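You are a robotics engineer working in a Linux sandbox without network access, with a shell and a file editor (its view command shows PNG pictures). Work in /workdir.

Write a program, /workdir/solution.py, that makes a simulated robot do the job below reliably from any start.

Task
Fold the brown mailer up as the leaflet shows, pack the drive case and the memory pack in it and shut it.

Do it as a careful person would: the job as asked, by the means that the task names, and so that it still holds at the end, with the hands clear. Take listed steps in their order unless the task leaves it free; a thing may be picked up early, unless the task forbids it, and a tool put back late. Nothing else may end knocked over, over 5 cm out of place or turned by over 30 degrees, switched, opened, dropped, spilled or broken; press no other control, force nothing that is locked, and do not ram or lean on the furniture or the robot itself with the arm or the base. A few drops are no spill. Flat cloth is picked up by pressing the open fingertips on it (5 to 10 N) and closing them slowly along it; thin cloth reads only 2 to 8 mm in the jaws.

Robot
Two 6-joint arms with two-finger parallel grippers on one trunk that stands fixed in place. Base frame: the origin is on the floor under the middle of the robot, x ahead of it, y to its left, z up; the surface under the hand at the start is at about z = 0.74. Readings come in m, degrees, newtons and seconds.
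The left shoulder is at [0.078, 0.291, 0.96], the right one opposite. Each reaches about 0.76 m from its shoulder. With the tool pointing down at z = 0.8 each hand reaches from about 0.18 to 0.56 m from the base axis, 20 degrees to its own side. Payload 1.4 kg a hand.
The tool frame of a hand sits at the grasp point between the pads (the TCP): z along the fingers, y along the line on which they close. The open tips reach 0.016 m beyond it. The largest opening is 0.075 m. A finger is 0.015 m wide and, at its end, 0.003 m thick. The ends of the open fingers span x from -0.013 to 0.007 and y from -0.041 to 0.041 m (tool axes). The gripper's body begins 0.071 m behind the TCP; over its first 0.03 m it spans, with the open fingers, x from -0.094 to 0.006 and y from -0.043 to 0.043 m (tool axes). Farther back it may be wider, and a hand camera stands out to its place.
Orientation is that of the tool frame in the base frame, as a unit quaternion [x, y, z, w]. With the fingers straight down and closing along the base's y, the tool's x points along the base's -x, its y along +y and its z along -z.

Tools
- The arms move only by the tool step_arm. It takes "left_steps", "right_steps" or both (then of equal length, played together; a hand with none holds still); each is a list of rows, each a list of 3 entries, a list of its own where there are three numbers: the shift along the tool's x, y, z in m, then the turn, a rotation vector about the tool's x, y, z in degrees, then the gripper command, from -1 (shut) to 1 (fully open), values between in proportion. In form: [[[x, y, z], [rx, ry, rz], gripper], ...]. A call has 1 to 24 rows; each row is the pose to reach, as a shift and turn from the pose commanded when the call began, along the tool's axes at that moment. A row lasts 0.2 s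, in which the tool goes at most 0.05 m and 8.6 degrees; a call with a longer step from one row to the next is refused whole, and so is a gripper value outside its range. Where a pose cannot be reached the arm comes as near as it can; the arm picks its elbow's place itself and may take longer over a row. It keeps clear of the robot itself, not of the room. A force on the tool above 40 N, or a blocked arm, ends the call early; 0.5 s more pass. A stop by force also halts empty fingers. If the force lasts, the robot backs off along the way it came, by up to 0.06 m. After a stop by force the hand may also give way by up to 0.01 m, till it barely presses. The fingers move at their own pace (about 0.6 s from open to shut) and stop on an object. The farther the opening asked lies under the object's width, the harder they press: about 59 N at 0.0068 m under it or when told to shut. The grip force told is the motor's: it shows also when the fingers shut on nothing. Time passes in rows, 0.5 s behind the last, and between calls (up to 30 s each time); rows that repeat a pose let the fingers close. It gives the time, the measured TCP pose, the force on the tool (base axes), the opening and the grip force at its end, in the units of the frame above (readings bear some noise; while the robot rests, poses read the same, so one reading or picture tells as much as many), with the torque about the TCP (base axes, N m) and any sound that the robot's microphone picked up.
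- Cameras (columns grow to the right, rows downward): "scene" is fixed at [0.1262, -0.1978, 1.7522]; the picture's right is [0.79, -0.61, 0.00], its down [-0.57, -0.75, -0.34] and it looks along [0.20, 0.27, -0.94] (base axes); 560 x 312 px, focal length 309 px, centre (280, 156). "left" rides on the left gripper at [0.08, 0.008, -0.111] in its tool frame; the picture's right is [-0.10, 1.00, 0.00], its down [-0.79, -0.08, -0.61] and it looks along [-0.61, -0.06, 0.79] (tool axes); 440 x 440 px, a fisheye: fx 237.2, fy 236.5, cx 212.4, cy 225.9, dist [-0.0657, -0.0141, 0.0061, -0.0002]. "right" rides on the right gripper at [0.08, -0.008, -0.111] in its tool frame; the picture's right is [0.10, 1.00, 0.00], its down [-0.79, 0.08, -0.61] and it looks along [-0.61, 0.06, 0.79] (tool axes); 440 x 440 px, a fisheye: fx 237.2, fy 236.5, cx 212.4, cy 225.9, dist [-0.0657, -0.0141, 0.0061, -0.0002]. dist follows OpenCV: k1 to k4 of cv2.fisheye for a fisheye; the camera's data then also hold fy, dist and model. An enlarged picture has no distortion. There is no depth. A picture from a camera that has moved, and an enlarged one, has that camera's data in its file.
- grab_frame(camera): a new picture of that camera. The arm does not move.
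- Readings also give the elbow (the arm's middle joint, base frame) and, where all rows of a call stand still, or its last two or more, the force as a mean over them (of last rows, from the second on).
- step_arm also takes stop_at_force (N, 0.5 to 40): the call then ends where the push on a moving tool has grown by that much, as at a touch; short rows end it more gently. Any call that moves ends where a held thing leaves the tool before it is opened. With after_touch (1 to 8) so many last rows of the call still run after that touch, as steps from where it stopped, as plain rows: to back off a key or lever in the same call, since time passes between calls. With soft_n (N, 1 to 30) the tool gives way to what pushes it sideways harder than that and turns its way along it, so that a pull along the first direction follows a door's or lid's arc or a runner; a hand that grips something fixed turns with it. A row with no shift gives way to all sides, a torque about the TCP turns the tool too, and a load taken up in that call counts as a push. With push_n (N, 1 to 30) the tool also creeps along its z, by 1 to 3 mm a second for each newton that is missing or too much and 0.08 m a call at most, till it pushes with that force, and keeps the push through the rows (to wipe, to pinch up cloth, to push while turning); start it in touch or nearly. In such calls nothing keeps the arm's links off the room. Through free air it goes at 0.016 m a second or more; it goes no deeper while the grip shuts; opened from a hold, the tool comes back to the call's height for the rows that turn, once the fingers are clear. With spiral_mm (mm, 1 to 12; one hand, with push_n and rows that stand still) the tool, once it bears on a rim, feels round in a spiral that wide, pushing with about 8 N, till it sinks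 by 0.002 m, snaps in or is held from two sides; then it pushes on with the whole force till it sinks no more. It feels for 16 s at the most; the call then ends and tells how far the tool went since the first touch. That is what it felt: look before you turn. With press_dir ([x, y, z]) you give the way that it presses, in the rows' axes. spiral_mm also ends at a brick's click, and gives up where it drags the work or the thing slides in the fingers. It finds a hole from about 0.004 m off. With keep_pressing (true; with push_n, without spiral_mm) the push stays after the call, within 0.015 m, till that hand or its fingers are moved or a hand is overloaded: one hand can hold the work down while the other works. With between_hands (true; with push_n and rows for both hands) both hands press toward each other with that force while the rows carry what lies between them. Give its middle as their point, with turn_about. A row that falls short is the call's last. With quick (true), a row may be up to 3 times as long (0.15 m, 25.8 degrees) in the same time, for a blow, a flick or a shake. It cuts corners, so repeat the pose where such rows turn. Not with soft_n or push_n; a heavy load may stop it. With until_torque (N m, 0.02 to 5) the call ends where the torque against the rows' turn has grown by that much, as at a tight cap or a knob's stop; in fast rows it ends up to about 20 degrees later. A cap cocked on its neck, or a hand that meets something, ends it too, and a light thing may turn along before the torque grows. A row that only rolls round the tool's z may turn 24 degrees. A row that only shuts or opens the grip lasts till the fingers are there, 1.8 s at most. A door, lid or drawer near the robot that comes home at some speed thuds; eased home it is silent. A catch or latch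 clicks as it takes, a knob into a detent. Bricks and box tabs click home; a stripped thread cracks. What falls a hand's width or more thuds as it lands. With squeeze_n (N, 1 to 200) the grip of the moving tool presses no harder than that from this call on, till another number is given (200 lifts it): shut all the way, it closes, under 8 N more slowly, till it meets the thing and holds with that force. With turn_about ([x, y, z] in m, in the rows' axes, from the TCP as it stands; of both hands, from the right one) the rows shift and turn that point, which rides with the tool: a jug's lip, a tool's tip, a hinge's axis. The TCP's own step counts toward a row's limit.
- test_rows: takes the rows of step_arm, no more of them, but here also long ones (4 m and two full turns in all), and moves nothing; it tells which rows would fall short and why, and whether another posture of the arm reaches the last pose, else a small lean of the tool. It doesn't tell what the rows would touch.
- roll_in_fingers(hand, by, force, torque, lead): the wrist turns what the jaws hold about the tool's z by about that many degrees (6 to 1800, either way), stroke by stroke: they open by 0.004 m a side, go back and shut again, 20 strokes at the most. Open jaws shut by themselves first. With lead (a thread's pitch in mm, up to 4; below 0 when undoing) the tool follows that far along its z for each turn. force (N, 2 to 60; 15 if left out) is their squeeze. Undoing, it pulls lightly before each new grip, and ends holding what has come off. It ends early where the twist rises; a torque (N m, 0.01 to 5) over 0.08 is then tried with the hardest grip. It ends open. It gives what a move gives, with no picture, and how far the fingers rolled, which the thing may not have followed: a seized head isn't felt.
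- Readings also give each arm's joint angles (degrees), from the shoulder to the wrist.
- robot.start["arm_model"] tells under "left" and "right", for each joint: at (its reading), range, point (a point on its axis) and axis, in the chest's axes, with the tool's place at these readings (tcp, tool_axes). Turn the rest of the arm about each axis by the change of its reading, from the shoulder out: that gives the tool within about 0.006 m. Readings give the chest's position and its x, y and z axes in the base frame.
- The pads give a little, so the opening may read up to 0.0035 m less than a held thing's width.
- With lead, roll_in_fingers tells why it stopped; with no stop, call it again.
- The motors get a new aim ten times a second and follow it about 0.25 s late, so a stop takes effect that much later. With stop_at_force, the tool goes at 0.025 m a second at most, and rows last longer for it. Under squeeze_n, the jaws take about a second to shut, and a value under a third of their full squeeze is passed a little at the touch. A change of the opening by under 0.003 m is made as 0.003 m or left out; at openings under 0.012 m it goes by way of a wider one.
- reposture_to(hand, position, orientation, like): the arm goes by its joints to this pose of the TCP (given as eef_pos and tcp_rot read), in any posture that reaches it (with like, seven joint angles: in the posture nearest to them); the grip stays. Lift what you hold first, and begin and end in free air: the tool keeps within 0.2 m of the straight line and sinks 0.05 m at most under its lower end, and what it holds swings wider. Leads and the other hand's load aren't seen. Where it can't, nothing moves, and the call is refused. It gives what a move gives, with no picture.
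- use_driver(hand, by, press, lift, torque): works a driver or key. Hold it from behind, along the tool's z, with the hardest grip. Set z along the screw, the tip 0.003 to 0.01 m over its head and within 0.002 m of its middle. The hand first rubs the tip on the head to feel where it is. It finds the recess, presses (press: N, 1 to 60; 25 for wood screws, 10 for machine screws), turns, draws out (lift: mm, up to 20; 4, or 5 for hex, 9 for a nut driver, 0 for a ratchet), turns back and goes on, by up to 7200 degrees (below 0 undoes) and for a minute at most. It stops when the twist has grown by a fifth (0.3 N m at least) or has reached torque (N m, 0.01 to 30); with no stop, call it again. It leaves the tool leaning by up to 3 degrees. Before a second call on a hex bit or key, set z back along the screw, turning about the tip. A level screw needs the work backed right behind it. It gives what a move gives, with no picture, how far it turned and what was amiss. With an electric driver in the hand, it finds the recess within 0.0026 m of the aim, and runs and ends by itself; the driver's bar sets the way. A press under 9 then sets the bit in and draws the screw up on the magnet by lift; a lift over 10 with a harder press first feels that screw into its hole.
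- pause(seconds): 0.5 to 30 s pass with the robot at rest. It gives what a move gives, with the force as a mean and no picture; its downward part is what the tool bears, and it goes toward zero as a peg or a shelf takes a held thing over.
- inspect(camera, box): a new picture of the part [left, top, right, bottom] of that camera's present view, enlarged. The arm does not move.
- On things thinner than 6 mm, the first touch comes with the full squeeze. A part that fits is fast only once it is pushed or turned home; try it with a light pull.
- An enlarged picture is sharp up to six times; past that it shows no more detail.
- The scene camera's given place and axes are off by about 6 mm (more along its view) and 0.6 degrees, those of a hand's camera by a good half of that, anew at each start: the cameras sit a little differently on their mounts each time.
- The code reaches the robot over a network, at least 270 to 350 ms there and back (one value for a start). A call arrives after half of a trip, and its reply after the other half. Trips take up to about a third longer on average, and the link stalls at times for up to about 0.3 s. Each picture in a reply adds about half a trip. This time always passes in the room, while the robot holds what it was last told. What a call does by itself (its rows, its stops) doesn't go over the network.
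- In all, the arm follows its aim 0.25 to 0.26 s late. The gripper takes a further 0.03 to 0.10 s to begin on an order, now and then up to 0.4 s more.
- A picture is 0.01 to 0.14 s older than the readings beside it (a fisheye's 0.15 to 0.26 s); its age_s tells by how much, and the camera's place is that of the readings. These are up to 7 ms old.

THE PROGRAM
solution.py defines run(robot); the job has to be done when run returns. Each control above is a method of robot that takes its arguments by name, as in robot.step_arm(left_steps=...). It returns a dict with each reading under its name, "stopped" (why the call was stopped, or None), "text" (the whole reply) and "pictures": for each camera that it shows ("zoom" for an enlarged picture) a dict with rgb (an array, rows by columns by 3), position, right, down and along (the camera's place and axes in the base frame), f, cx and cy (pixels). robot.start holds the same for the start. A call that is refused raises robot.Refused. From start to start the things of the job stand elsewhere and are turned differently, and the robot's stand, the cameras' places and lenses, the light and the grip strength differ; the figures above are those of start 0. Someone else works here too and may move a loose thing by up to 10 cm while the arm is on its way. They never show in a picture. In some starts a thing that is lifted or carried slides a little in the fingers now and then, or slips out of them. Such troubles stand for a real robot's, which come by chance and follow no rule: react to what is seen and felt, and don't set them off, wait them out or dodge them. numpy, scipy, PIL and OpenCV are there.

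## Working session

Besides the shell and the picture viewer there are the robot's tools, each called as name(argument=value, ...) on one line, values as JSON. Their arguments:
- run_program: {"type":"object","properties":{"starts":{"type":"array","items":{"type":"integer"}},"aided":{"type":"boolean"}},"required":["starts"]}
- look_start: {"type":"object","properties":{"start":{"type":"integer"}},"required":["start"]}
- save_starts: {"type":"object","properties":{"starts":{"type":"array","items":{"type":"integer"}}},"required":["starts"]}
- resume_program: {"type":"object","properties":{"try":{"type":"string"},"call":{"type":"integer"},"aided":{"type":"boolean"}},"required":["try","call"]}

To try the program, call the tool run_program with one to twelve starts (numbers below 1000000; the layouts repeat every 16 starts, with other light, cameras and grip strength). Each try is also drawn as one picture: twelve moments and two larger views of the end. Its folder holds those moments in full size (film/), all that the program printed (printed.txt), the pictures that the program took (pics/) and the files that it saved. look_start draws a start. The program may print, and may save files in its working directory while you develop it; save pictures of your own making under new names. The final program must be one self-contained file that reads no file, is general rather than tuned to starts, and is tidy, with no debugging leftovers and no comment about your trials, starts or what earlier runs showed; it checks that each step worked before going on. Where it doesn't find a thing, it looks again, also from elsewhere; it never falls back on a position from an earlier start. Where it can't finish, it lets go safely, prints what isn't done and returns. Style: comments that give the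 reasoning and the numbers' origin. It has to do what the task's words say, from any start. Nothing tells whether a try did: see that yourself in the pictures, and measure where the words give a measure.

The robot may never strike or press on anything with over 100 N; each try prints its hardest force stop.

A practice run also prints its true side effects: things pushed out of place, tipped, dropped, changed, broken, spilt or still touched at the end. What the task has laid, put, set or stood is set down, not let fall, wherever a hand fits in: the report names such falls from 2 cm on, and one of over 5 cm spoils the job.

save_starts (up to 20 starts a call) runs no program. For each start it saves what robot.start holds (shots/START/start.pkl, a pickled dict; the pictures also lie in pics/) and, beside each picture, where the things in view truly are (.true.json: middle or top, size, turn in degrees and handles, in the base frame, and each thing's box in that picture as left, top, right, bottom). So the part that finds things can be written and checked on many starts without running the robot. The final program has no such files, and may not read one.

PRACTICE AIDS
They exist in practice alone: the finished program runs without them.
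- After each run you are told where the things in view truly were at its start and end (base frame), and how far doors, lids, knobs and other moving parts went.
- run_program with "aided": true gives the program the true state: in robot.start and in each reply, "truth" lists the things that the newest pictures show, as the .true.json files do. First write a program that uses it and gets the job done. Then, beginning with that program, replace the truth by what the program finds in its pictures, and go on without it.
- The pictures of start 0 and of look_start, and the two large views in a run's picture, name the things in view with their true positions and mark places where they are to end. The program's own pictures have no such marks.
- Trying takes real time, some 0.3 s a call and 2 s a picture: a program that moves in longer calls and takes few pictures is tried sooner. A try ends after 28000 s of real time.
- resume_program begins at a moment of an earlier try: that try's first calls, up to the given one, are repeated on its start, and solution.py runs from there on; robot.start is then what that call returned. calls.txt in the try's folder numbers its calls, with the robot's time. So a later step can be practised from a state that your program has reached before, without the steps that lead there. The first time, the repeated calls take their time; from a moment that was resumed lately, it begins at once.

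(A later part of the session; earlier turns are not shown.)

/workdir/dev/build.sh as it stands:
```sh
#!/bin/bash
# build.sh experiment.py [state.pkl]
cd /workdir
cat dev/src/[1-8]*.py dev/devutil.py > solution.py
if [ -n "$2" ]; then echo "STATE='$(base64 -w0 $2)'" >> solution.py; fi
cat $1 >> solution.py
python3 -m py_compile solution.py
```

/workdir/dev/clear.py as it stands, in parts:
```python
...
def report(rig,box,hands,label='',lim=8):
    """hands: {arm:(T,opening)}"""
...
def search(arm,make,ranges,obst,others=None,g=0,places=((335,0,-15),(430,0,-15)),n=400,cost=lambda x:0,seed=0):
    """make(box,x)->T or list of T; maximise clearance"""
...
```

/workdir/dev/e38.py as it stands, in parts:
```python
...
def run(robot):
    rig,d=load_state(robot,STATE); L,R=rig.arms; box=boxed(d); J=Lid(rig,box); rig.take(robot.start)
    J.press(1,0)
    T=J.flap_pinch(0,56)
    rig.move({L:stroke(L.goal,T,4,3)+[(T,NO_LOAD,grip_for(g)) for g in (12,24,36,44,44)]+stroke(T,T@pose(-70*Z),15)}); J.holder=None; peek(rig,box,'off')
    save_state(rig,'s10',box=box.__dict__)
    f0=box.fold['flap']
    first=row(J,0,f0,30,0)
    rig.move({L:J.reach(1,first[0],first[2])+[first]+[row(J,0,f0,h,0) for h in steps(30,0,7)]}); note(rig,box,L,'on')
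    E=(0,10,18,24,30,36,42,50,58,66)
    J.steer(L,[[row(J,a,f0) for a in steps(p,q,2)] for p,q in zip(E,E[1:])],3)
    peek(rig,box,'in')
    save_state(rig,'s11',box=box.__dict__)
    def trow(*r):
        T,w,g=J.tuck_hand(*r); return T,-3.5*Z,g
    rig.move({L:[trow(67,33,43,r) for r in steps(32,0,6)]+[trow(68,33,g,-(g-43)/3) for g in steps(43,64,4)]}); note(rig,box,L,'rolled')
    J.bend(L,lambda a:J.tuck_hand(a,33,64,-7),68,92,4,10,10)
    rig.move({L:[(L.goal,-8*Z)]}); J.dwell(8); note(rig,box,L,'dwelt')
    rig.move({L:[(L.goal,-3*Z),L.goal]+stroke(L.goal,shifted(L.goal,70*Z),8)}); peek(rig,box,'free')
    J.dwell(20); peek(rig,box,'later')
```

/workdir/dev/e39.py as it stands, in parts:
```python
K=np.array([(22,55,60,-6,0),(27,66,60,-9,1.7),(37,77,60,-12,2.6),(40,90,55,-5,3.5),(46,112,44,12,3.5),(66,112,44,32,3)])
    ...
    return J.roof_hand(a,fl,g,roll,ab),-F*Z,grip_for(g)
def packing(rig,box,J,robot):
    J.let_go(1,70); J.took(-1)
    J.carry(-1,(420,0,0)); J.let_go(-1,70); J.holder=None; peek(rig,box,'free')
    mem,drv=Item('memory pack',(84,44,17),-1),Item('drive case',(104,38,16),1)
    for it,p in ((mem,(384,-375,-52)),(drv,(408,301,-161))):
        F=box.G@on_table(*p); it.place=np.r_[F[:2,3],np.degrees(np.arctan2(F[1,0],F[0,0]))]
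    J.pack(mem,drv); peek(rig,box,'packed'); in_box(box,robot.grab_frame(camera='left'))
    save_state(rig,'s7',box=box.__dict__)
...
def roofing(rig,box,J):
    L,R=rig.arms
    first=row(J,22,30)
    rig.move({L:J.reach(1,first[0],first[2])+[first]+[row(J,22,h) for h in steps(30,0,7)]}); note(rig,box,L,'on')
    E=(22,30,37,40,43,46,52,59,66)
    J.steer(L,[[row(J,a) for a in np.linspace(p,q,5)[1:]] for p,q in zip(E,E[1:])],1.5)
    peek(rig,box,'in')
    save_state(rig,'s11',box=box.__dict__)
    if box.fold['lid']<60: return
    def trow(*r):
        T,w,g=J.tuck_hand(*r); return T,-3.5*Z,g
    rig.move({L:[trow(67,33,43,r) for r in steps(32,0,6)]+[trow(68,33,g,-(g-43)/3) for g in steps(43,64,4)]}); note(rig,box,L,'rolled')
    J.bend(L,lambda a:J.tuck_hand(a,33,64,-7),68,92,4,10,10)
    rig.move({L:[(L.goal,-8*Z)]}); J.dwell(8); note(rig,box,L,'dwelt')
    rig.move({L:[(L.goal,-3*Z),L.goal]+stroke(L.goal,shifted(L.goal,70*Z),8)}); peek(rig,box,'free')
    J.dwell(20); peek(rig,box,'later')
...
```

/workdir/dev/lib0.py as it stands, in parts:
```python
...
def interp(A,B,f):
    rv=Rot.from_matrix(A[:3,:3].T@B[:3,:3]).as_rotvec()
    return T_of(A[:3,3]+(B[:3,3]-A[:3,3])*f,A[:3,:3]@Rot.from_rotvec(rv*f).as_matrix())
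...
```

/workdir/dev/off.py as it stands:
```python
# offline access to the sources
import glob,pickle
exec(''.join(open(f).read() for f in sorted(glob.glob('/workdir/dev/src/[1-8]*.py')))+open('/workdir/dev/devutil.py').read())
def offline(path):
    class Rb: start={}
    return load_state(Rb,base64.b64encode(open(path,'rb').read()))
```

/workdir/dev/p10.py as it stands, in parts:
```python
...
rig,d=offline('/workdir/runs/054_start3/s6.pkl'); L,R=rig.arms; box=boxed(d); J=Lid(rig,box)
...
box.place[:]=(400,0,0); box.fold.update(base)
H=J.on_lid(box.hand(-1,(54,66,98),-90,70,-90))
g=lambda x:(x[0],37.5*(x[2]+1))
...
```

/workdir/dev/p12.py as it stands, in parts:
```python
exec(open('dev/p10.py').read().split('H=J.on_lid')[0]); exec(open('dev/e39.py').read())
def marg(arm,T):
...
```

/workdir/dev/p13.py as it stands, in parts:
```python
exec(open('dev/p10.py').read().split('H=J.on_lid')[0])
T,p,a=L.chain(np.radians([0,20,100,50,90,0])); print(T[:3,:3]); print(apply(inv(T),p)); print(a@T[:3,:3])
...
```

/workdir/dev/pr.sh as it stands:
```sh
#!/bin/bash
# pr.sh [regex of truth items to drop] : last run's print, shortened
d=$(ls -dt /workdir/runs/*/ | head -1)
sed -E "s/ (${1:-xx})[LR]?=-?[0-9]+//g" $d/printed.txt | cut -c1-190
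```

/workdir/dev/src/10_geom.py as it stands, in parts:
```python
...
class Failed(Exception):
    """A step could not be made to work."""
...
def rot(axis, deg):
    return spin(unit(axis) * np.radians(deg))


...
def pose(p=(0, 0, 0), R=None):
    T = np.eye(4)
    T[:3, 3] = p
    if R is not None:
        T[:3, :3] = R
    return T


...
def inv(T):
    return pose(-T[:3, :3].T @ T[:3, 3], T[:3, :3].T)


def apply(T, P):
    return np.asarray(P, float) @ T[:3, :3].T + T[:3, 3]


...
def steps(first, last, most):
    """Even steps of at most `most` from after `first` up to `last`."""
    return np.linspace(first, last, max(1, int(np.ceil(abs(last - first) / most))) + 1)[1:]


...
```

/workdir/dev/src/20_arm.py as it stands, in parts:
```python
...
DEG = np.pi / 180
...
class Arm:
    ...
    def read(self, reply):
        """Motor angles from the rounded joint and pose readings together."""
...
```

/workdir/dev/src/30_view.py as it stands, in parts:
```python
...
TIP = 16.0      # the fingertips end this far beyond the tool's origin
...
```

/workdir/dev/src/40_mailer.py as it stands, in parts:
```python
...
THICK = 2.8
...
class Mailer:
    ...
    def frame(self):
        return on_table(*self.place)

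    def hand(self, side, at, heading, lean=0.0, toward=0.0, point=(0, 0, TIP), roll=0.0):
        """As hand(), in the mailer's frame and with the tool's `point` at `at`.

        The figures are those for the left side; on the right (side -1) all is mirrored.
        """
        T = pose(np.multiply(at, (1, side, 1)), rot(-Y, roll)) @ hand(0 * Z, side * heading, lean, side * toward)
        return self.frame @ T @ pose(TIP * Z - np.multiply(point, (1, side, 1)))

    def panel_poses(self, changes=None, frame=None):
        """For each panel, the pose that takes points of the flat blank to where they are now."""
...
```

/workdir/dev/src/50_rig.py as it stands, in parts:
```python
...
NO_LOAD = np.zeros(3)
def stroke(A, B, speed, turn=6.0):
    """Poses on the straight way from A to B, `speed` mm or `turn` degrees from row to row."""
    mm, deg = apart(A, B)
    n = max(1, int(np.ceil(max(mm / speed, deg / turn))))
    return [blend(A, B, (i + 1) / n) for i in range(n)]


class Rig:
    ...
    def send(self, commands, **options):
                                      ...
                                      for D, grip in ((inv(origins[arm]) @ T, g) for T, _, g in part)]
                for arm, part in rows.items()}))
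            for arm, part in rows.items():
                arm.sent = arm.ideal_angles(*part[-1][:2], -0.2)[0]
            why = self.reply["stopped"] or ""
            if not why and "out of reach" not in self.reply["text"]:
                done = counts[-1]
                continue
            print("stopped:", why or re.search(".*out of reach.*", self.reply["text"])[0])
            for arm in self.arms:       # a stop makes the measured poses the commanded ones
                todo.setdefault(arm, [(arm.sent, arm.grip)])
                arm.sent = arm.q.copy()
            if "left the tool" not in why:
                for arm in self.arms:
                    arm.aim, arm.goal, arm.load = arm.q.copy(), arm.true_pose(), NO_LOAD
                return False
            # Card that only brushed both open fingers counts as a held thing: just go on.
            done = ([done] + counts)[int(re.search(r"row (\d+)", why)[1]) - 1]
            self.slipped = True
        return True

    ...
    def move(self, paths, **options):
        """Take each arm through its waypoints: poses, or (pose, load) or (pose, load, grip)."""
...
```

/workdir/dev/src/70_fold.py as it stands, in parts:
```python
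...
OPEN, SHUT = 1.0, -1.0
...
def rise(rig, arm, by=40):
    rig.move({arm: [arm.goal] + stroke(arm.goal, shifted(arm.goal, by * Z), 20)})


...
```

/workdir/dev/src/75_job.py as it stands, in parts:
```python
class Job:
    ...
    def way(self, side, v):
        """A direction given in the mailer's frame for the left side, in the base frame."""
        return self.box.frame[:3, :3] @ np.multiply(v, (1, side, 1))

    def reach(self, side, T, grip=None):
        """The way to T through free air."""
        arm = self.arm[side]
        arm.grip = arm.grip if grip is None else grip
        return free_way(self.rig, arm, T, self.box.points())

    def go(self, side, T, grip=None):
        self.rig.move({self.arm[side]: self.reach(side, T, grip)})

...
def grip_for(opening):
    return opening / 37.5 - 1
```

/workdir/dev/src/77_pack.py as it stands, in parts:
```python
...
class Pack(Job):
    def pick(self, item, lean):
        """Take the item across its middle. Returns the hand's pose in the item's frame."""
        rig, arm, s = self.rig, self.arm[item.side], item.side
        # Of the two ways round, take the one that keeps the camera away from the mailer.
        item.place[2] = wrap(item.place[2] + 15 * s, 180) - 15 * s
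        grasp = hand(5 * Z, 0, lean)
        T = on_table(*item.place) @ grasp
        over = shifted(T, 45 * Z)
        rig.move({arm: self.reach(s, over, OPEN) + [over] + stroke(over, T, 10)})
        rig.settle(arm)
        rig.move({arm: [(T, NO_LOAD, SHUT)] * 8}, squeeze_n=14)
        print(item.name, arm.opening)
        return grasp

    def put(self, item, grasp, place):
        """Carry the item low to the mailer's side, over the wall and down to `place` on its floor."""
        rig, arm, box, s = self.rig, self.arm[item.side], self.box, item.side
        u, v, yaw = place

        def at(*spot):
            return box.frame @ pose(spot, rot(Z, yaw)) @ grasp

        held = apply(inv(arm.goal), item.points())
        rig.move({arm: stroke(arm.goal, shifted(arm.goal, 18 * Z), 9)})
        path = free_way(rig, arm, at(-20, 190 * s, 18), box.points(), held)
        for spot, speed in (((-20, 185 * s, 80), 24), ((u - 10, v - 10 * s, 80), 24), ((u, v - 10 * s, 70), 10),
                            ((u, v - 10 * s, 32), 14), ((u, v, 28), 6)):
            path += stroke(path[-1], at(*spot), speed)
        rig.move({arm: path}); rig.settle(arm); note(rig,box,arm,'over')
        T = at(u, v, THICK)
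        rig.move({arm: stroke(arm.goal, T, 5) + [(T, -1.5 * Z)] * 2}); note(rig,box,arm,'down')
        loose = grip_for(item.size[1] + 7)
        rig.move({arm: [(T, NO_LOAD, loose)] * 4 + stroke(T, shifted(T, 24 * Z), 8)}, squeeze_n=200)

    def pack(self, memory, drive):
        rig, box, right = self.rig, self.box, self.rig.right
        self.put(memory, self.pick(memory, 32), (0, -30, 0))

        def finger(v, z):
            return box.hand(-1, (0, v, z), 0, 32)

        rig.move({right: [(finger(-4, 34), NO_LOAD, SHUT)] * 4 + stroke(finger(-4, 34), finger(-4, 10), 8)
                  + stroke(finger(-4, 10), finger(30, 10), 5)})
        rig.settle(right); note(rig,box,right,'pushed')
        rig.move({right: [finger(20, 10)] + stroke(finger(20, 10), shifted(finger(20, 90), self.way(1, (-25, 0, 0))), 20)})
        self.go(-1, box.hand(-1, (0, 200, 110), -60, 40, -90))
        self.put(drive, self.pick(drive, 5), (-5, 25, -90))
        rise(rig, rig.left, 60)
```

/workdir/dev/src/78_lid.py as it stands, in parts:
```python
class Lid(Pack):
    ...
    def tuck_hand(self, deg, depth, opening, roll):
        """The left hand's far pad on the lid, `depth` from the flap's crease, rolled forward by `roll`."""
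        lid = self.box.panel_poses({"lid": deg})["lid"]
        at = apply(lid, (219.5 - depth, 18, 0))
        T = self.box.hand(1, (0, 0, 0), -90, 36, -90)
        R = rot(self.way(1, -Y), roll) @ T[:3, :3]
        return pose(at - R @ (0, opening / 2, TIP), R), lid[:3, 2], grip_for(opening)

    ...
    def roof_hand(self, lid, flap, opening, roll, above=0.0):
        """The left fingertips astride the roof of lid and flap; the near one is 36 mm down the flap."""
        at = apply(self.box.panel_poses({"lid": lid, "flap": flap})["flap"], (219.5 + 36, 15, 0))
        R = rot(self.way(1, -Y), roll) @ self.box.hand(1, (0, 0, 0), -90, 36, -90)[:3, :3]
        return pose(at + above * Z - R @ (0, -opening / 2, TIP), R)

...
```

resume_program(try="054_start3", call=184, aided=true)

```text
start 3: the program ran to its end; ended at 675 s after 104 calls; force stops 0; side effects: memory pack was dropped, not set down; memory pack was let fall 7 cm into its place; picture: runs/069_start3/film.png
truly, at the start (base frame, m): brown mailer middle [0.383, -0.011, 0.741], turned -83.0 degrees; drive case middle [0.408, 0.301, 0.748], turned -161.0 degrees; brown mailer inside top [0.387, -0.011, 0.743], turned -83.0 degrees; memory pack middle [0.384, -0.375, 0.748], turned -52.0 degrees; brown mailer right inner wall middle [0.408, -0.201, 0.741], turned to 0.0 degrees (shut 90.0, open 0.0); brown mailer right wall top middle [0.404, -0.168, 0.741], turned to 0.0 degrees (shut 90.0, open 0.0); brown mailer right front ear middle [0.316, -0.135, 0.741], turned to -0.0 degrees (shut 90.0, open 0.0); brown mailer right outer wall middle [0.4, -0.134, 0.741], turned to -0.0 degrees (shut 90.0, open 0.0); brown mailer left front ear middle [0.286, 0.091, 0.741], turned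 to -0.0 degrees (shut 90.0, open 0.0); brown mailer right back ear middle [0.481, -0.113, 0.741], turned to 0.0 degrees (shut 90.0, open 0.0); brown mailer left outer wall middle [0.367, 0.112, 0.741], turned to -0.0 degrees (shut 90.0, open 0.0); brown mailer left wall top middle [0.363, 0.145, 0.741], turned to 0.0 degrees (shut 90.0, open 0.0); brown mailer left inner wall middle [0.358, 0.178, 0.741], turned to 0.0 degrees (shut 90.0, open 0.0); brown mailer front wall middle [0.3, -0.022, 0.741], turned to 0.0 degrees (shut 90.0, open 0.0); brown mailer back wall middle [0.467, 0.0, 0.741], turned to -0.0 degrees (shut 90.0, open 0.0); brown mailer left back ear middle [0.451, 0.112, 0.741], turned to 0.0 degrees (shut 90.0, open 0.0)
truly, at the end (base frame, m): brown mailer middle [0.442, 0.006, 0.741], turned -88.0 degrees; drive case middle [0.421, 0.317, 0.748], turned -157.0 degrees; brown mailer inside top [0.446, 0.006, 0.743], turned -88.0 degrees; memory pack middle [0.435, -0.056, 0.751], turned 2.0 degrees; brown mailer tuck flap middle [0.39, 0.004, 0.858], turned to 64.7 degrees (shut 90.0, open 0.0); brown mailer right lid wing middle [0.443, -0.077, 0.819], turned to 88.0 degrees (shut 90.0, open 0.0); brown mailer right wall top middle [0.445, -0.084, 0.803], turned to 80.9 degrees (shut 90.0, open 0.0); brown mailer lid middle [0.455, 0.007, 0.836], turned to 49.1 degrees (shut 90.0, open 0.0); brown mailer right outer wall middle [0.446, -0.087, 0.772], turned to 89.6 degrees (shut 90.0, open 0.0); brown mailer left lid wing middle [0.437, 0.089, 0.819], turned to 88.0 degrees (shut 90.0, open 0.0); brown mailer right inner wall middle [0.445, -0.08, 0.774], turned to 98.3 degrees (shut 90.0, open 0.0); brown mailer left wall top middle [0.439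, 0.096, 0.803], turned to 81.2 degrees (shut 90.0, open 0.0); brown mailer front wall middle [0.389, 0.004, 0.772], turned to 90.4 degrees (shut 90.0, open 0.0); brown mailer left inner wall middle [0.439, 0.093, 0.774], turned to 98.0 degrees (shut 90.0, open 0.0); brown mailer left outer wall middle [0.439, 0.1, 0.772], turned to 89.6 degrees (shut 90.0, open 0.0); brown mailer back wall middle [0.496, 0.008, 0.772], turned to 91.1 degrees (shut 90.0, open 0.0)
truly, parts that move: brown mailer right inner wall turns from 90 (shut) to 0 (open) degrees: 0 at the start, 0 to 99.6 on the way, 98.3 at the end; brown mailer right wall top turns from 90 (shut) to 0 (open) degrees: 0 at the start, 0 to 80.9 on the way, 80.9 at the end; brown mailer right front ear turns from 90 (shut) to 0 (open) degrees: -0 at the start, -0 to 89.5 on the way, 89.5 at the end; brown mailer right outer wall turns from 90 (shut) to 0 (open) degrees: -0 at the start, -0 to 89.7 on the way, 89.6 at the end; brown mailer left front ear turns from 90 (shut) to 0 (open) degrees: -0 at the start, -0 to 89.9 on the way, 89.5 at the end; brown mailer right back ear turns from 90 (shut) to 0 (open) degrees: 0 at the start, 0 to 0 on the way, 0 at the end; brown mailer left outer wall turns from 90 (shut) to 0 (open) degrees: -0 at the start, -0 to 90.4 on the way, 89.6 at the end; brown mailer left wall top turns from 90 (shut) to 0 (open) degrees: 0 at the start, 0 to 81.4 on the way, 81.2 at the end
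 y0 t0] wingR=87
   [ 2.4  1.7 -4.7] [ 0.5  0.3 -0.9] [ 13.9  25.1 170.7] [-0.4 -0.   7.1] [440 10 741 y-1 t0] back=91 lid=9 flap=48
   [-1.2  1.2 -6.5] [ 0.2  0.6 -2.3] [ -0.2  25.6 164.9] [ 0.8 -0.5  6.5] [439 10 741 y-1 t0] lid=16 flap=51
   [ -3.7   1.2 -10.2] [-0.5  0.8 -3. ] [-11.2  25.7 160.2] [ 0.8 -1.7  8.1] [438 10 741 y0 t0] lid=22 flap=49
   [-0.6  0.5 -9.6] [-0.6  0.9 -3. ] [-26.4  25.5 151.8] [0.6 0.3 7.2] [438 10 741 y0 t0] lid=31 flap=43
   [-0.5  0.9 -9.5] [-0.7  1.1 -3. ] [-26.2  25.6 151.7] [-0.9  0.3  7.3] [438 10 741 y0 t0] 
   dwelt [-26.   25.8 151.7] [-0.9  0.4  7. ] [438 10 741 y0 t0] 
off [426.9   9.7   0.2] err [ 4.7  1.1 -0.2] [437 8 741 y0 t0] lid=16 flap=52
   on [  6.4  14.1 170.4] [0.2 0.4 0.9] [437 8 741 y0 t0] flap=65
   [ 2.4 -0.2 -0.4] [ 0.5 -0.  -0.1] [ -8.4  14.5 142. ] [-2.8  1.5  0.6] [437 8 741 y0 t0] lid=24 flap=81
   [-3.8  0.  -5.9] [-0.3 -0.  -1.3] [-11.1  14.7 129.8] [-1.7  1.3  2.3] [437 8 741 y0 t0] lid=30 flap=86
   [-0.5 -0.4 -0.6] [-0.4 -0.1 -1.4] [-18.6  16.9 115.4] [ 2.7 -1.1  2. ] [436 8 741 y0 t0] lid=41 flap=93 wingL=88 wingR=88
   [ 4.8 -1.7  1.7] [ 0.6 -0.4 -1. ] [-23.4  17.6 107.3] [ 2.1 -0.3  2.6] [435 8 741 y0 t0] lid=48 flap=96
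   [ 9.9 -2.5  5. ] [ 1.5 -0.9 -0.1] [-26.7  18.5  99. ] [ 0.6 -0.8  1.9] [436 9 741 y0 t0] lid=56 flap=101
   [-0.8  1.8 -2.9] [ 1.3 -0.6 -0.6] [-19.9  14.2  99.5] [ 0.5 -0.8  1.2] [450 5 741 y-1 t0] flap=94
   [-0.5  1.  -2. ] [ 1.2 -0.4 -1. ] [-25.1  15.1  88.5] [ 2.2 -1.4  1.8] [450 5 741 y-1 t0] lid=64 flap=91
   [ 2.1 -0.8  0.4] [ 1.5 -0.5 -1. ] [-29.4  16.1  77.5] [-0.4  1.1  2.6] [450 5 741 y-1 t0] lid=71 flap=87
in [440.1   7.2  -0.7] err [-13.2   2.6   0.9] [450 5 741 y-1 t0] 
   rolled [-42.5  21.3  92.5] [-2.  -0.   0.8] [451 6 741 y-1 t0] lid=69 flap=65
   78 77 F4.0 [-47.5  20.6  81.2] [-1.2  1.4  3.2] [450 6 741 y-1 t0] lid=78 wingL=89 wingR=89
   87 77 F4.2 [-46.9  20.3  79.6] [ 0.1  2.9 10.7] [450 6 741 y-1 t0] 
   87 77 F5.4 [-47.1  20.5  79.4] [-0.9  2.1 12.1] [450 6 741 y-1 t0] 
   87 77 F6.6 [-47.2  20.4  79. ] [-0.7  1.9 12.6] [450 6 741 y-1 t0] 
   87 78 F7.8 [-47.6  20.3  78.5] [-2.   2.7 12.9] [450 6 741 y-1 t0] 
   88 77 F9.0 [-47.5  20.6  78.3] [-0.3  2.1 14.5] [450 6 741 y-1 t0] 
   88 77 F10.0 [-47.5  21.   78. ] [-0.3  2.1 15.1] [450 6 741 y-1 t0] 
   dwelt [-47.5  20.7  78.4] [-1.8  1.6 12.6] [450 6 741 y-1 t0] 
free [432.2   7.7   2.3] err [ 8.  -0.6 -3. ] [442 6 741 y2 t0] lid=49
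later [432.2   7.7   2.3] err [0. 0. 0.] [442 6 741 y2 t0]
```

```bash
cd /workdir; dev/pr.sh 'fe|be|outer|top|inner' | head -62
```

```text
free [421.7   2.7   0. ] err [ 0.5  0.4 -0. ] [432 1 741 y0 t0] front=91 back=89 wingL=1
memory pack 43.4
stopped: right hand out of reach, approached as far as the arm can: row 21 (row 21: the arm would meet the other arm; short by 0.02 m and 0.0 degrees)
   over [-17.6 -62.2  83.9] [-1.2 -1.2 -0.3] [432 1 741 y0 t0] 
stopped: right hand out of reach, approached as far as the arm can: row 1 (row 1: the arm would meet the other arm; short by 0.008 m and 0.0 degrees)
   down [-15.6 -63.   83.7] [-1.3 -1.3 -0.4] [432 1 741 y0 t0] 
stopped: right hand out of reach, approached as far as the arm can: row 1 (row 1: the arm would meet the other arm; short by 0.04 m and 0.0 degrees)
stopped: right hand out of reach, approached as far as the arm can: row 1 (row 1: the arm would meet the other arm; short by 0.042 m and 1.0 degrees)
   pushed [-15.8 -61.1  81.4] [-2.4 -1.3  0. ] [432 1 741 y0 t0] 
stopped: right hand out of reach, approached as far as the arm can: row 1 (row 1: the arm would meet the other arm; short by 0.044 m and 0.0 degrees)
stopped: right hand out of reach, approached as far as the arm can: row 1 (row 1: the arm would meet the other arm; short by 0.025 m and 1.0 degrees)
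stopped: left hand out of reach, approached as far as the arm can: row 1 (row 1: the arm would meet the other arm; short by 0.024 m and 1.0 degrees)
drive case 31.8
stopped: left hand out of reach, approached as far as the arm can: row 7 (row 7: the arm would meet the other arm; short by 0.008 m and 0.0 degrees)
   over [-15.3  84.   91.7] [-2.5  2.5  0.3] [432 1 741 y0 t0] 
stopped: left hand out of reach, approached as far as the arm can: row 1 (row 1: the arm would meet the other arm; short by 0.01 m and 0.0 degrees)
   down [-14.5  85.   92.6] [-1.7  0.8  0.3] [432 1 741 y0 t0] 
stopped: left hand out of reach, approached as far as the arm can: row 1 (row 1: the arm would meet the other arm; short by 0.037 m and 0.0 degrees)
stopped: left hand out of reach, approached as far as the arm can: row 2 (row 2: the arm would meet the other arm; short by 0.005 m and 0.0 degrees)
packed [421.7   2.7   0. ] err [0. 0. 0.] [432 1 741 y0 t0] 
memory pack [ -8.6 -62.   11. ] 0
drive case [-11.7 316.    8. ] -157
lid 2.1 [424.7   4.3  -0.1] err [-3.  -1.6  0.1] [435 3 741 y0 t0] 
   20 21 F3.0 [ 70.8 118.5 108.8] [6.5 1.1 0.6] [436 4 742 y0 t0] wingL=21
   41 37 F2.8 [ 62.2 113.6 109.5] [ 3.8  2.4 -2.4] [436 4 742 y0 t0] wingL=36
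   57 67 F3.5 [ 46.1 101.7 110.3] [-1.4  1.7 -0.5] [436 5 742 y0 t0] wingL=65
   87 88 F1.6 [ 44.9  86.  109.4] [-2.   2.5  1.1] [437 5 742 y0 t0] wingL=86
   108 108 F1.6 [ 44.7  72.2 111.4] [0.1 0.8 1. ] [437 5 742 y0 t0] wingL=107
   128 131 F1.6 [ 42.6  54.8 112.1] [-0.4  2.1  0.2] [438 6 742 y-1 t0] wingL=131
   150 151 F1.1 [ 41.1  34.1 113.9] [0.6 1.4 0.5] [438 6 742 y-1 t0] wingL=146
32.2
   dwelt 32.2 [ 40.1  34.6 113.6] [1.  0.9 1.8] [438 6 742 y-1 t0] 
wing [427.9   7.3  -0.5] err [1.1 0.  0.1] [438 6 742 y-1 t0] wingL=86
   20 37 F6.0 [ 58.8  20.8 213.1] [3.9 1.  0.6] [443 7 742 y1 t0] lid=4 flap=21
   57 33 F2.7 [ 62.8  17.5 212.9] [0.7 2.3 0.9] [443 7 742 y1 t0] 
   57 32 F3.9 [ 62.4  17.7 209.5] [ 6.  -2.6  3. ] [443 7 742 y1 t0] flap=23
   57 34 F5.1 [ 60.3  17.6 208.1] [ 5.7 -1.8  5.4] [443 7 742 y1 t0] flap=24
   57 43 F6.3 [ 56.   19.6 205.5] [0.3 1.4 4.7] [443 7 742 y1 t0] flap=28
   63 60 F7.5 [ 48.6  19.4 194.5] [ 0.8 -0.6  3.6] [443 7 742 y1 t0] flap=49
   80 88 F8.3 [ 43.5  20.1 171.3] [-1.1 -0.2  3.2] [443 7 742 y1 t0] flap=87
   108 110 F6.4 [ 46.8  20.  155.2] [0.9 0.3 4.4] [444 7 742 y0 t0] lid=3 flap=112
   dwelt [ 46.7  20.  155.2] [2.  0.6 4.2] [444 7 742 y0 t0] 
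flap [433.9   9.6   0.2] err [-1.5 -0.1 -0. ] [444 8 742 y0 t0] lid=2 flap=65
pinched 2.1 [434.9  10.2  -0.5] err [-1.  -0.6  0.7] [445 8 741 y-1 t0] flap=43
R off [433.9   9.8  -0.2] err [ 1.   0.3 -0.3] [444 8 742 y0 t0] lid=0
   20 20 F3.0 [  72.5 -116.3  101.8] [ 4.5 -0.   1.4] [443 8 741 y0 t0] back=90 wingR=20
   40 38 F3.0 [  62.2 -110.4  102. ] [ 5.3 -2.3  0.8] [442 8 741 y0 t0] wingR=39
   58 69 F3.3 [ 47.6 -97.5 102. ] [ 2.8 -1.9  0.2] [442 9 741 y0 t0] wingR=68
   89 92 F1.4 [ 42.7 -83.8  99.5] [-0.2 -1.5  0.9] [442 9 741 y0 t0] wingR=88
   112 114 F1.0 [ 42.4 -67.9 102. ] [ 0.8 -2.6  1. ] [442 9 741 y0 t0] wingR=112
   134 138 F1.0 [ 39.5 -47.1 101.4] [ 0.8 -0.9  0.7] [442 9 741 y0 t0] wingR=137
   150 154 F1.0 [ 39.  -30.5 102.5] [ 0.  -0.8  0.7] [442 9 741 y0 t0] wingR=147
31.8
   dwelt 31.8 [ 39.3 -30.1 102.5] [-1.6 -1.8  1.6] [442 9 741 y0 t0] 
wing [431.7  10.8  -0. ] err [-0.7 -2.2 -0.2] [442 9 741 y0 t0] wingR=87
   [ 2.4  1.7 -4.7] [ 0.5  0.3 -0.9] [ 13.9  25.1 170.7] [-0.4 -0.   7.1] [440 10 741 y-1 t0] back=91 lid=9 flap=48
   [-1.2  1.2 -6.5] [ 0.2  0.6 -2.3] [ -0.2  25.6 164.9] [ 0.8 -0.5  6.5] [439 10 741 y-1 t0] lid=16 flap=51
   [ -3.7   1.2 -10.2] [-0.5  0.8 -3. ] [-11.2  25.7 160.2] [ 0.8 -1.7  8.1] [438 10 741 y0 t0] lid=22 flap=49
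   [-0.6  0.5 -9.6] [-0.6  0.9 -3. ] [-26.4  25.5 151.8] [0.6 0.3 7.2] [438 10 741 y0 t0] lid=31 flap=43
   [-0.5  0.9 -9.5] [-0.7  1.1 -3. ] [-26.2  25.6 151.7] [-0.9  0.3  7.3] [438 10 741 y0 t0] 
   dwelt [-26.   25.8 151.7] [-0.9  0.4  7. ] [438 10 741 y0 t0] 
off [426.9   9.7   0.2] err [ 4.7  1.1 -0.2] [437 8 741 y0 t0] lid=16 flap=52
```

View /workdir/runs/069_start3/film.png

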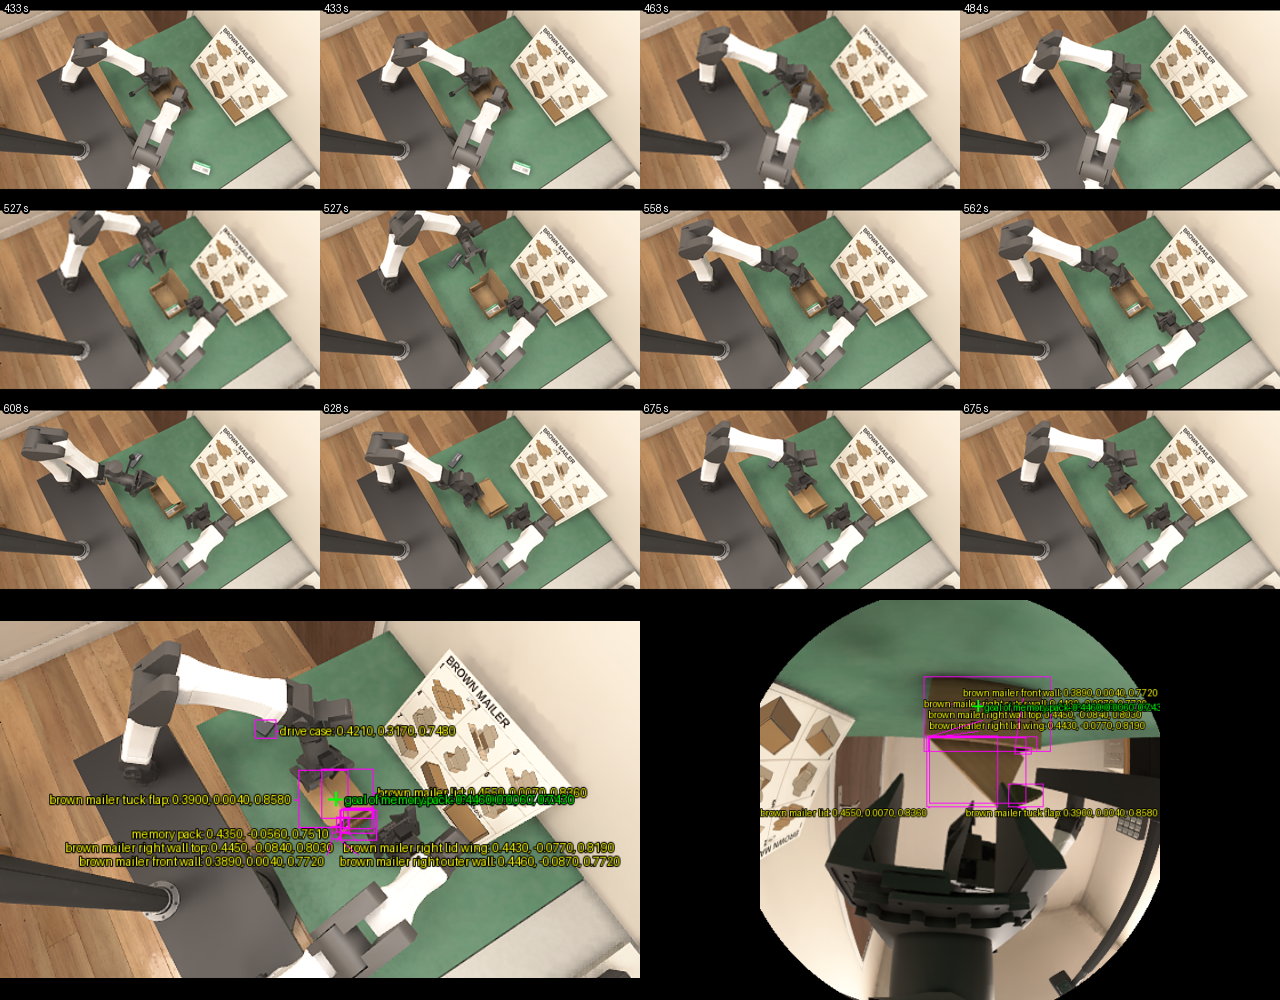

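```bash
cd /workdir
python3 - <<'E'
p='/workdir/dev/src/50_rig.py'; s=open(p).read()
s=s.replace('''            print("stopped:", why or re.search(".*out of reach.*", self.reply["text"])[0])
''','''            why = why or re.search(".*out of reach.*", self.reply["text"])[0]
            print("stopped:", why)
''')
s=s.replace('''                return False
''','''                raise Failed(why)
''')
open(p,'w').write(s)
p='/workdir/dev/src/77_pack.py'; s=open(p).read()
s=s.replace('''        self.put(memory,''','''        self.go(1, box.hand(1, (0, 260, 110), -60, 20, -90))
        self.put(memory,''').replace('(0, 200, 110), -60, 40','(0, 260, 110), -60, 20')
open(p,'w').write(s)
p='/workdir/dev/src/78_lid.py'; s=open(p).read()
s=s.replace('219.5 + 36','219.5 + 42')
open(p,'w').write(s)
p='/workdir/dev/e39.py'; s=open(p).read()
a=s.index('def packing')
s='''K=np.array([(16,52,64,0,0,0),(19,68,64,-4,2,0),(23,90,62,-8,3.6,1.2),(25,108,58,-10,4.6,2.2),(27,117,51,-10,5,1.8),(34,117,48.5,0,4.6,0),(45,117,47,13,3.4,0),(56,117,47,20,3,0),(66,115,48,26,3,0)])
def row(J,k,ab=0):
    a,fl,g,roll,F,H=[np.interp(k,np.arange(len(K)),c) for c in K.T]
    return J.roof_hand(a,fl,g,roll,ab),J.way(1,(H,0,-F)),grip_for(g)
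'''+s[a:]
s=s.replace('row(J,22,','row(J,0,').replace('E=(22,30,37,40,43,46,52,59,66)','E=range(9)').replace("trow(67,33,43,r) for r in steps(32,0,6)]+[trow(68,33,g,-(g-43)/3) for g in steps(43,64,4)]","trow(67,38,48,r) for r in steps(26,0,6)]+[trow(68,38,g,-(g-48)/3) for g in steps(48,68,4)]").replace('tuck_hand(a,33,64,-7)','tuck_hand(a,38,68,-7)')
s=s.replace("if box.fold['lid']<60","if box.fold['lid']<60 or box.fold['flap']<95")
open(p,'w').write(s)
E
dev/build.sh dev/e39.py runs/054_start3/s6.pkl
cat > dev/p11.py <<'E'
exec(open('dev/p10.py').read().split('H=J.on_lid')[0]); exec(open('dev/e39.py').read())
g=lambda x:(x[0],37.5*(x[2]+1))
box.place[:]=(430,5,0); box.fold['wing',1]=87; box.fold['wing',-1]=87; box.fold['back']=90
report(rig,box,{L:g(row(J,0,30))},'above')
for k,(a,f,op,*_) in enumerate(K):
    box.fold['lid']=a; box.fold['flap']=f; T=row(J,k)[0]; report(rig,box,{L:(T,op)},f"{a} far {apply(inv(box.panel_poses()['lid']),apply(T,(0,op/2,TIP)))-(219.5,0,0)}")
for r in ((67,38,48,0),(68,38,68,-7),(92,38,68,-7)): box.fold['lid']=r[0]; report(rig,box,{L:g(J.tuck_hand(*r))},'tuck')
E
python3 dev/p11.py
```

```text
above | L q=[28, 33, 67, 58, 58, -56] tip(flap:0) fing(flap:0)
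16.0 far [  9.3  15.  -27.9] | L q=[28, 33, 73, 51, 58, -55] tip(flap:0) fing(flap:2)
19.0 far [ -8.   15.  -19.1] | L q=[28, 35, 74, 52, 56, -55] tip(flap:0) fing(flap:4)
23.0 far [-30.5  15.   -9.7] | L q=[28, 39, 74, 52, 54, -55] tip(flap:0) fing(flap:4)
25.0 far [-44.9  15.   -5.7] | L q=[27, 42, 72, 53, 53, -55] tip(flap:0) fing(flap:3)
27.0 far [-48.5  15.   -1.3] | L q=[27, 42, 74, 52, 53, -55] tip(lid:0,flap:0) fing(lid:4,flap:2)
34.0 far [-44.9  15.   -0.8] | L q=[30, 32, 91, 34, 58, -54] tip(lid:0,flap:0) fing(lid:3,flap:2)
45.0 far [-42.7  15.   -0.4] | L q=[33, 23, 110, 13, 66, -53] tip(lid:0,flap:0) fing(lid:3,flap:2)
56.0 far [-45.4  15.    1.4] | L q=[36, 21, 120, -1, 71, -54] tip(lid:0,flap:0) fing(lid:1,flap:2)
66.0 far [-47.3  15.    3.3] | L q=[38, 22, 127, -13, 75, -54] tip(lid:0,flap:0) fing(front:6,lid:0,flap:2)
tuck | L q=[31, 29, 102, 26, 59, -52] tip(lid:0) fing(lid:4)
tuck | L q=[31, 32, 97, 34, 55, -52] tip(lid:0) fing(lid:4)
tuck | L q=[31, 33, 101, 28, 55, -51] tip(lid:0) fing(lid:4)
```

resume_program(try="054_start3", call=184, aided=true)

```text
start 3: the program crashed; ended at 510 s after 34 calls; force stops 0; side effects: drive case is still touched; mailer flap is still touched; picture: runs/070_start3/film.png
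truly, at the start (base frame, m): brown mailer middle [0.383, -0.011, 0.741], turned -83.0 degrees; drive case middle [0.408, 0.301, 0.748], turned -161.0 degrees; brown mailer inside top [0.387, -0.011, 0.743], turned -83.0 degrees; memory pack middle [0.384, -0.375, 0.748], turned -52.0 degrees; brown mailer right inner wall middle [0.408, -0.201, 0.741], turned to 0.0 degrees (shut 90.0, open 0.0); brown mailer right wall top middle [0.404, -0.168, 0.741], turned to 0.0 degrees (shut 90.0, open 0.0); brown mailer right front ear middle [0.316, -0.135, 0.741], turned to -0.0 degrees (shut 90.0, open 0.0); brown mailer right outer wall middle [0.4, -0.134, 0.741], turned to -0.0 degrees (shut 90.0, open 0.0); brown mailer left front ear middle [0.286, 0.091, 0.741], turned to -0.0 degrees (shut 90.0, open 0.0); brown mailer right back ear middle [0.481, -0.113, 0.741], turned to 0.0 degrees (shut 90.0, open 0.0); brown mailer left outer wall middle [0.367, 0.112, 0.741], turned to -0.0 degrees (shut 90.0, open 0.0); brown mailer left wall top middle [0.363, 0.145, 0.741], turned to 0.0 degrees (shut 90.0, open 0.0); brown mailer left inner wall middle [0.358, 0.178, 0.741], turned to 0.0 degrees (shut 90.0, open 0.0); brown mailer front wall middle [0.3, -0.022, 0.741], turned to 0.0 degrees (shut 90.0, open 0.0); brown mailer back wall middle [0.467, 0.0, 0.741], turned to -0.0 degrees (shut 90.0, open 0.0); brown mailer left back ear middle [0.451, 0.112, 0.741], turned to 0.0 degrees (shut 90.0, open 0.0)
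truly, at the end (base frame, m): brown mailer middle [0.432, -0.002, 0.742], turned -90.0 degrees; drive case middle [0.443, 0.008, 0.796], turned 89.0 degrees; memory pack middle [0.432, -0.053, 0.752], turned 5.0 degrees; brown mailer back wall middle [0.487, -0.002, 0.772], turned to 89.3 degrees (shut 90.0, open 0.0); brown mailer lid middle [0.488, -0.002, 0.855], turned to -0.5 degrees (shut 90.0, open 0.0); brown mailer front wall middle [0.379, -0.003, 0.772], turned to 90.6 degrees (shut 90.0, open 0.0); brown mailer left wall top middle [0.432, 0.088, 0.803], turned to 81.2 degrees (shut 90.0, open 0.0); brown mailer left inner wall middle [0.432, 0.084, 0.774], turned to 98.1 degrees (shut 90.0, open 0.0); brown mailer left outer wall middle [0.432, 0.091, 0.772], turned to 89.6 degrees (shut 90.0, open 0.0); brown mailer left front ear middle [0.402, 0.088, 0.77], turned to 89.5 degrees (shut 90.0, open 0.0); brown mailer right wall top middle [0.433, -0.093, 0.803], turned to 80.9 degrees (shut 90.0, open 0.0); brown mailer right inner wall middle [0.433, -0.089, 0.774], turned to 98.4 degrees (shut 90.0, open 0.0); brown mailer right outer wall middle [0.433, -0.096, 0.772], turned to 89.6 degrees (shut 90.0, open 0.0); brown mailer right lid wing middle [0.489, -0.106, 0.855], turned to 0.0 degrees (shut 90.0, open 0.0); brown mailer tuck flap middle [0.49, -0.002, 0.934], turned to 0.2 degrees (shut 90.0, open 0.0); mailer leaflet middle [0.761, -0.103, 0.873], turned -91.0 degrees
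truly, parts that move: brown mailer right inner wall turns from 90 (shut) to 0 (open) degrees: 0 at the start, 0 to 99.6 on the way, 98.4 at the end; brown mailer right wall top turns from 90 (shut) to 0 (open) degrees: 0 at the start, 0 to 80.9 on the way, 80.9 at the end; brown mailer right front ear turns from 90 (shut) to 0 (open) degrees: -0 at the start, -0 to 89.5 on the way, 89.5 at the end; brown mailer right outer wall turns from 90 (shut) to 0 (open) degrees: -0 at the start, -0 to 89.7 on the way, 89.6 at the end; brown mailer left front ear turns from 90 (shut) to 0 (open) degrees: -0 at the start, -0 to 89.9 on the way, 89.5 at the end; brown mailer right back ear turns from 90 (shut) to 0 (open) degrees: 0 at the start, 0 to 0 on the way, 0 at the end; brown mailer left outer wall turns from 90 (shut) to 0 (open) degrees: -0 at the start, -0 to 90.4 on the way, 89.6 at the end; brown mailer left wall top turns from 90 (shut) to 0 (open) degrees: 0 at the start, 0 to 81.4 on the way, 81.2 at the end
free [421.7   2.7   0. ] err [ 0.4  0.4 -0. ] [432 1 741 y0 t0] front=91 back=89 feL=90 outerL=90 topL=81 innerL=98 wingL=1 feR=90 outerR=90 topR=81 innerR=98
memory pack 44.4
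   over [ -2.8 -31.9  31.2] [ 0.6 -0.3 -0.3] [432 1 741 y0 t0] 
   down [ -3.6 -30.2   7.5] [ 0.2 -0.7  5. ] [432 1 741 y0 t0] 
   pushed [  2.  -29.8  11.5] [-0.4 -0.4 -1.1] [432 -5 741 y0 t0] 
drive case 44.4
stopped: stopped in row 1 (left hand): the arm was blocked (forearm on something outside); the commanded pose is now the measured one
Traceback (most recent call last):
  File "solution.py", line 1547, in run
    packing(rig,box,J,robot)
    ~~~~~~~^^^^^^^^^^^^^^^^^
  File "solution.py", line 1498, in packing
    J.pack(mem,drv); peek(rig,box,'packed'); in_box(box,robot.grab_frame(camera='left'))
    ~~~~~~^^^^^^^^^
  File "solution.py", line 1334, in pack
    self.put(drive, self.pick(drive, 5), (-5, 25, -90))
    ~~~~~~~~^^^^^^^^^^^^^^^^^^^^^^^^^^^^^^^^^^^^^^^^^^^
  File "solution.py", line 1315, in put
    rig.move({arm: path}); rig.settle(arm); note(rig,box,arm,'over')
                           ~~~~~~~~~~^^^^^
  File "solution.py", line 679, in settle
    self.send(commands)
    ~~~~~~~~~^^^^^^^^^^
  File "solution.py", line 616, in send
    raise Failed(why)
<run_path>.Failed: stopped in row 1 (left hand): the arm was blocked (forearm on something outside); the commanded pose is now the measured one
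```

View /workdir/runs/070_start3/film.png

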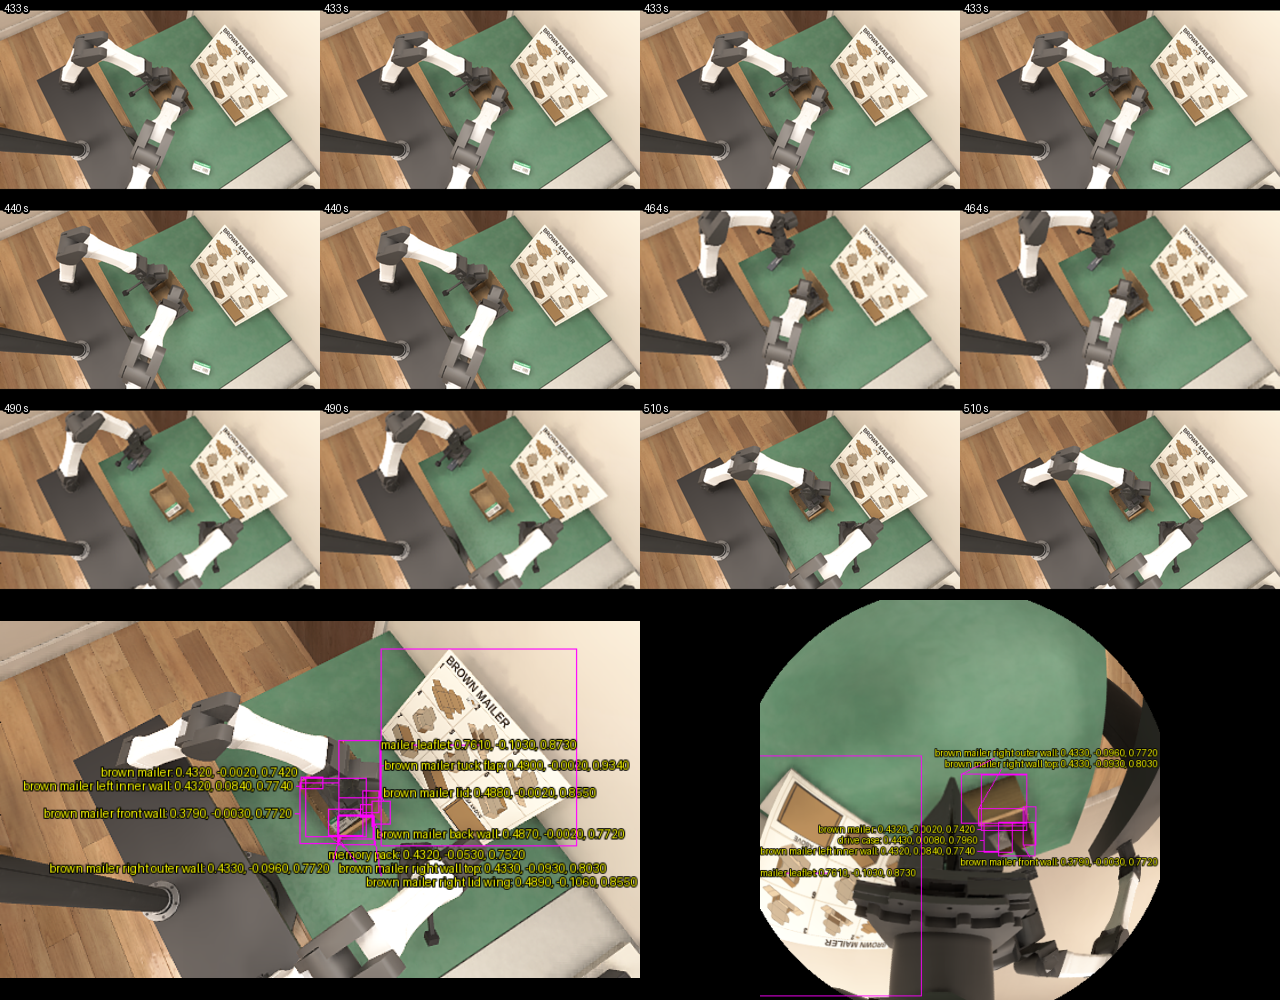

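```bash
cd /workdir; python3 - <<'E'
p='/workdir/dev/src/77_pack.py'; s=open(p).read()
s=s.replace('''        rig.move({arm: [(T, NO_LOAD, SHUT)] * 8}, squeeze_n=14)
        print(item.name, arm.opening)
''','''        for _ in range(4):
            before = arm.opening
            rig.move({arm: [(T, NO_LOAD, SHUT)] * 5}, squeeze_n=14)
            print(item.name, arm.opening, rig.reply[arm.name + "_grip_force"])
            if before - arm.opening < 0.5:
                break
''')
s=s.replace('u, v, yaw = place','u, v, yaw, roll = place').replace('pose(spot, rot(Z, yaw)) @ grasp','pose(spot, rot(-Y, roll) @ rot(Z, yaw)) @ grasp')
s=s.replace('T = at(u, v, THICK)','T = at(u, v, THICK + item.size[1] / 2 * roll * DEG)')
s=s.replace('(0, -30, 0))','(0, -30, 0, 0))').replace('(-5, 25, -90))','(5, 25, -90, 10))')
s=s.replace('rise(rig, rig.left, 60)','rig.move({rig.left: stroke(rig.left.goal, rig.left.goal @ pose(-60 * Z), 20)})')
open(p,'w').write(s)
E
dev/build.sh dev/e39.py runs/054_start3/s6.pkl
cat > dev/p13.py <<'E'
exec(open('dev/p10.py').read().split('H=J.on_lid')[0])
box.place[:]=(420,0,0); box.fold['back']=90
for sp in ((-5,15,80),(5,15,70),(5,15,45),(5,25,28),(5,25,6)):
    report(rig,box,{L:(box.frame@pose(sp,rot(-Y,10)@rot(Z,-90))@hand(5*Z,0,5),45)},str(sp))
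E
python3 dev/p13.py
```

```text
(-5, 15, 80) | L q=[44, 41, 79, 46, 92, -45]
(5, 15, 70) | L q=[44, 44, 78, 45, 92, -46]
(5, 15, 45) | L q=[44, 46, 80, 41, 92, -46] link(flap:16)
(5, 25, 28) | L q=[43, 46, 84, 37, 92, -47] link(flap:12)
(5, 25, 6) | L q=[43, 48, 85, 33, 92, -47] fing(front:3) link(flap:12)
```

```bash
cd /workdir; sed -i 's/(5, 25, -90, 10)/(8, 25, -90, 10)/' dev/src/77_pack.py; dev/build.sh dev/e39.py runs/054_start3/s6.pkl
```

```text
(no output)
```

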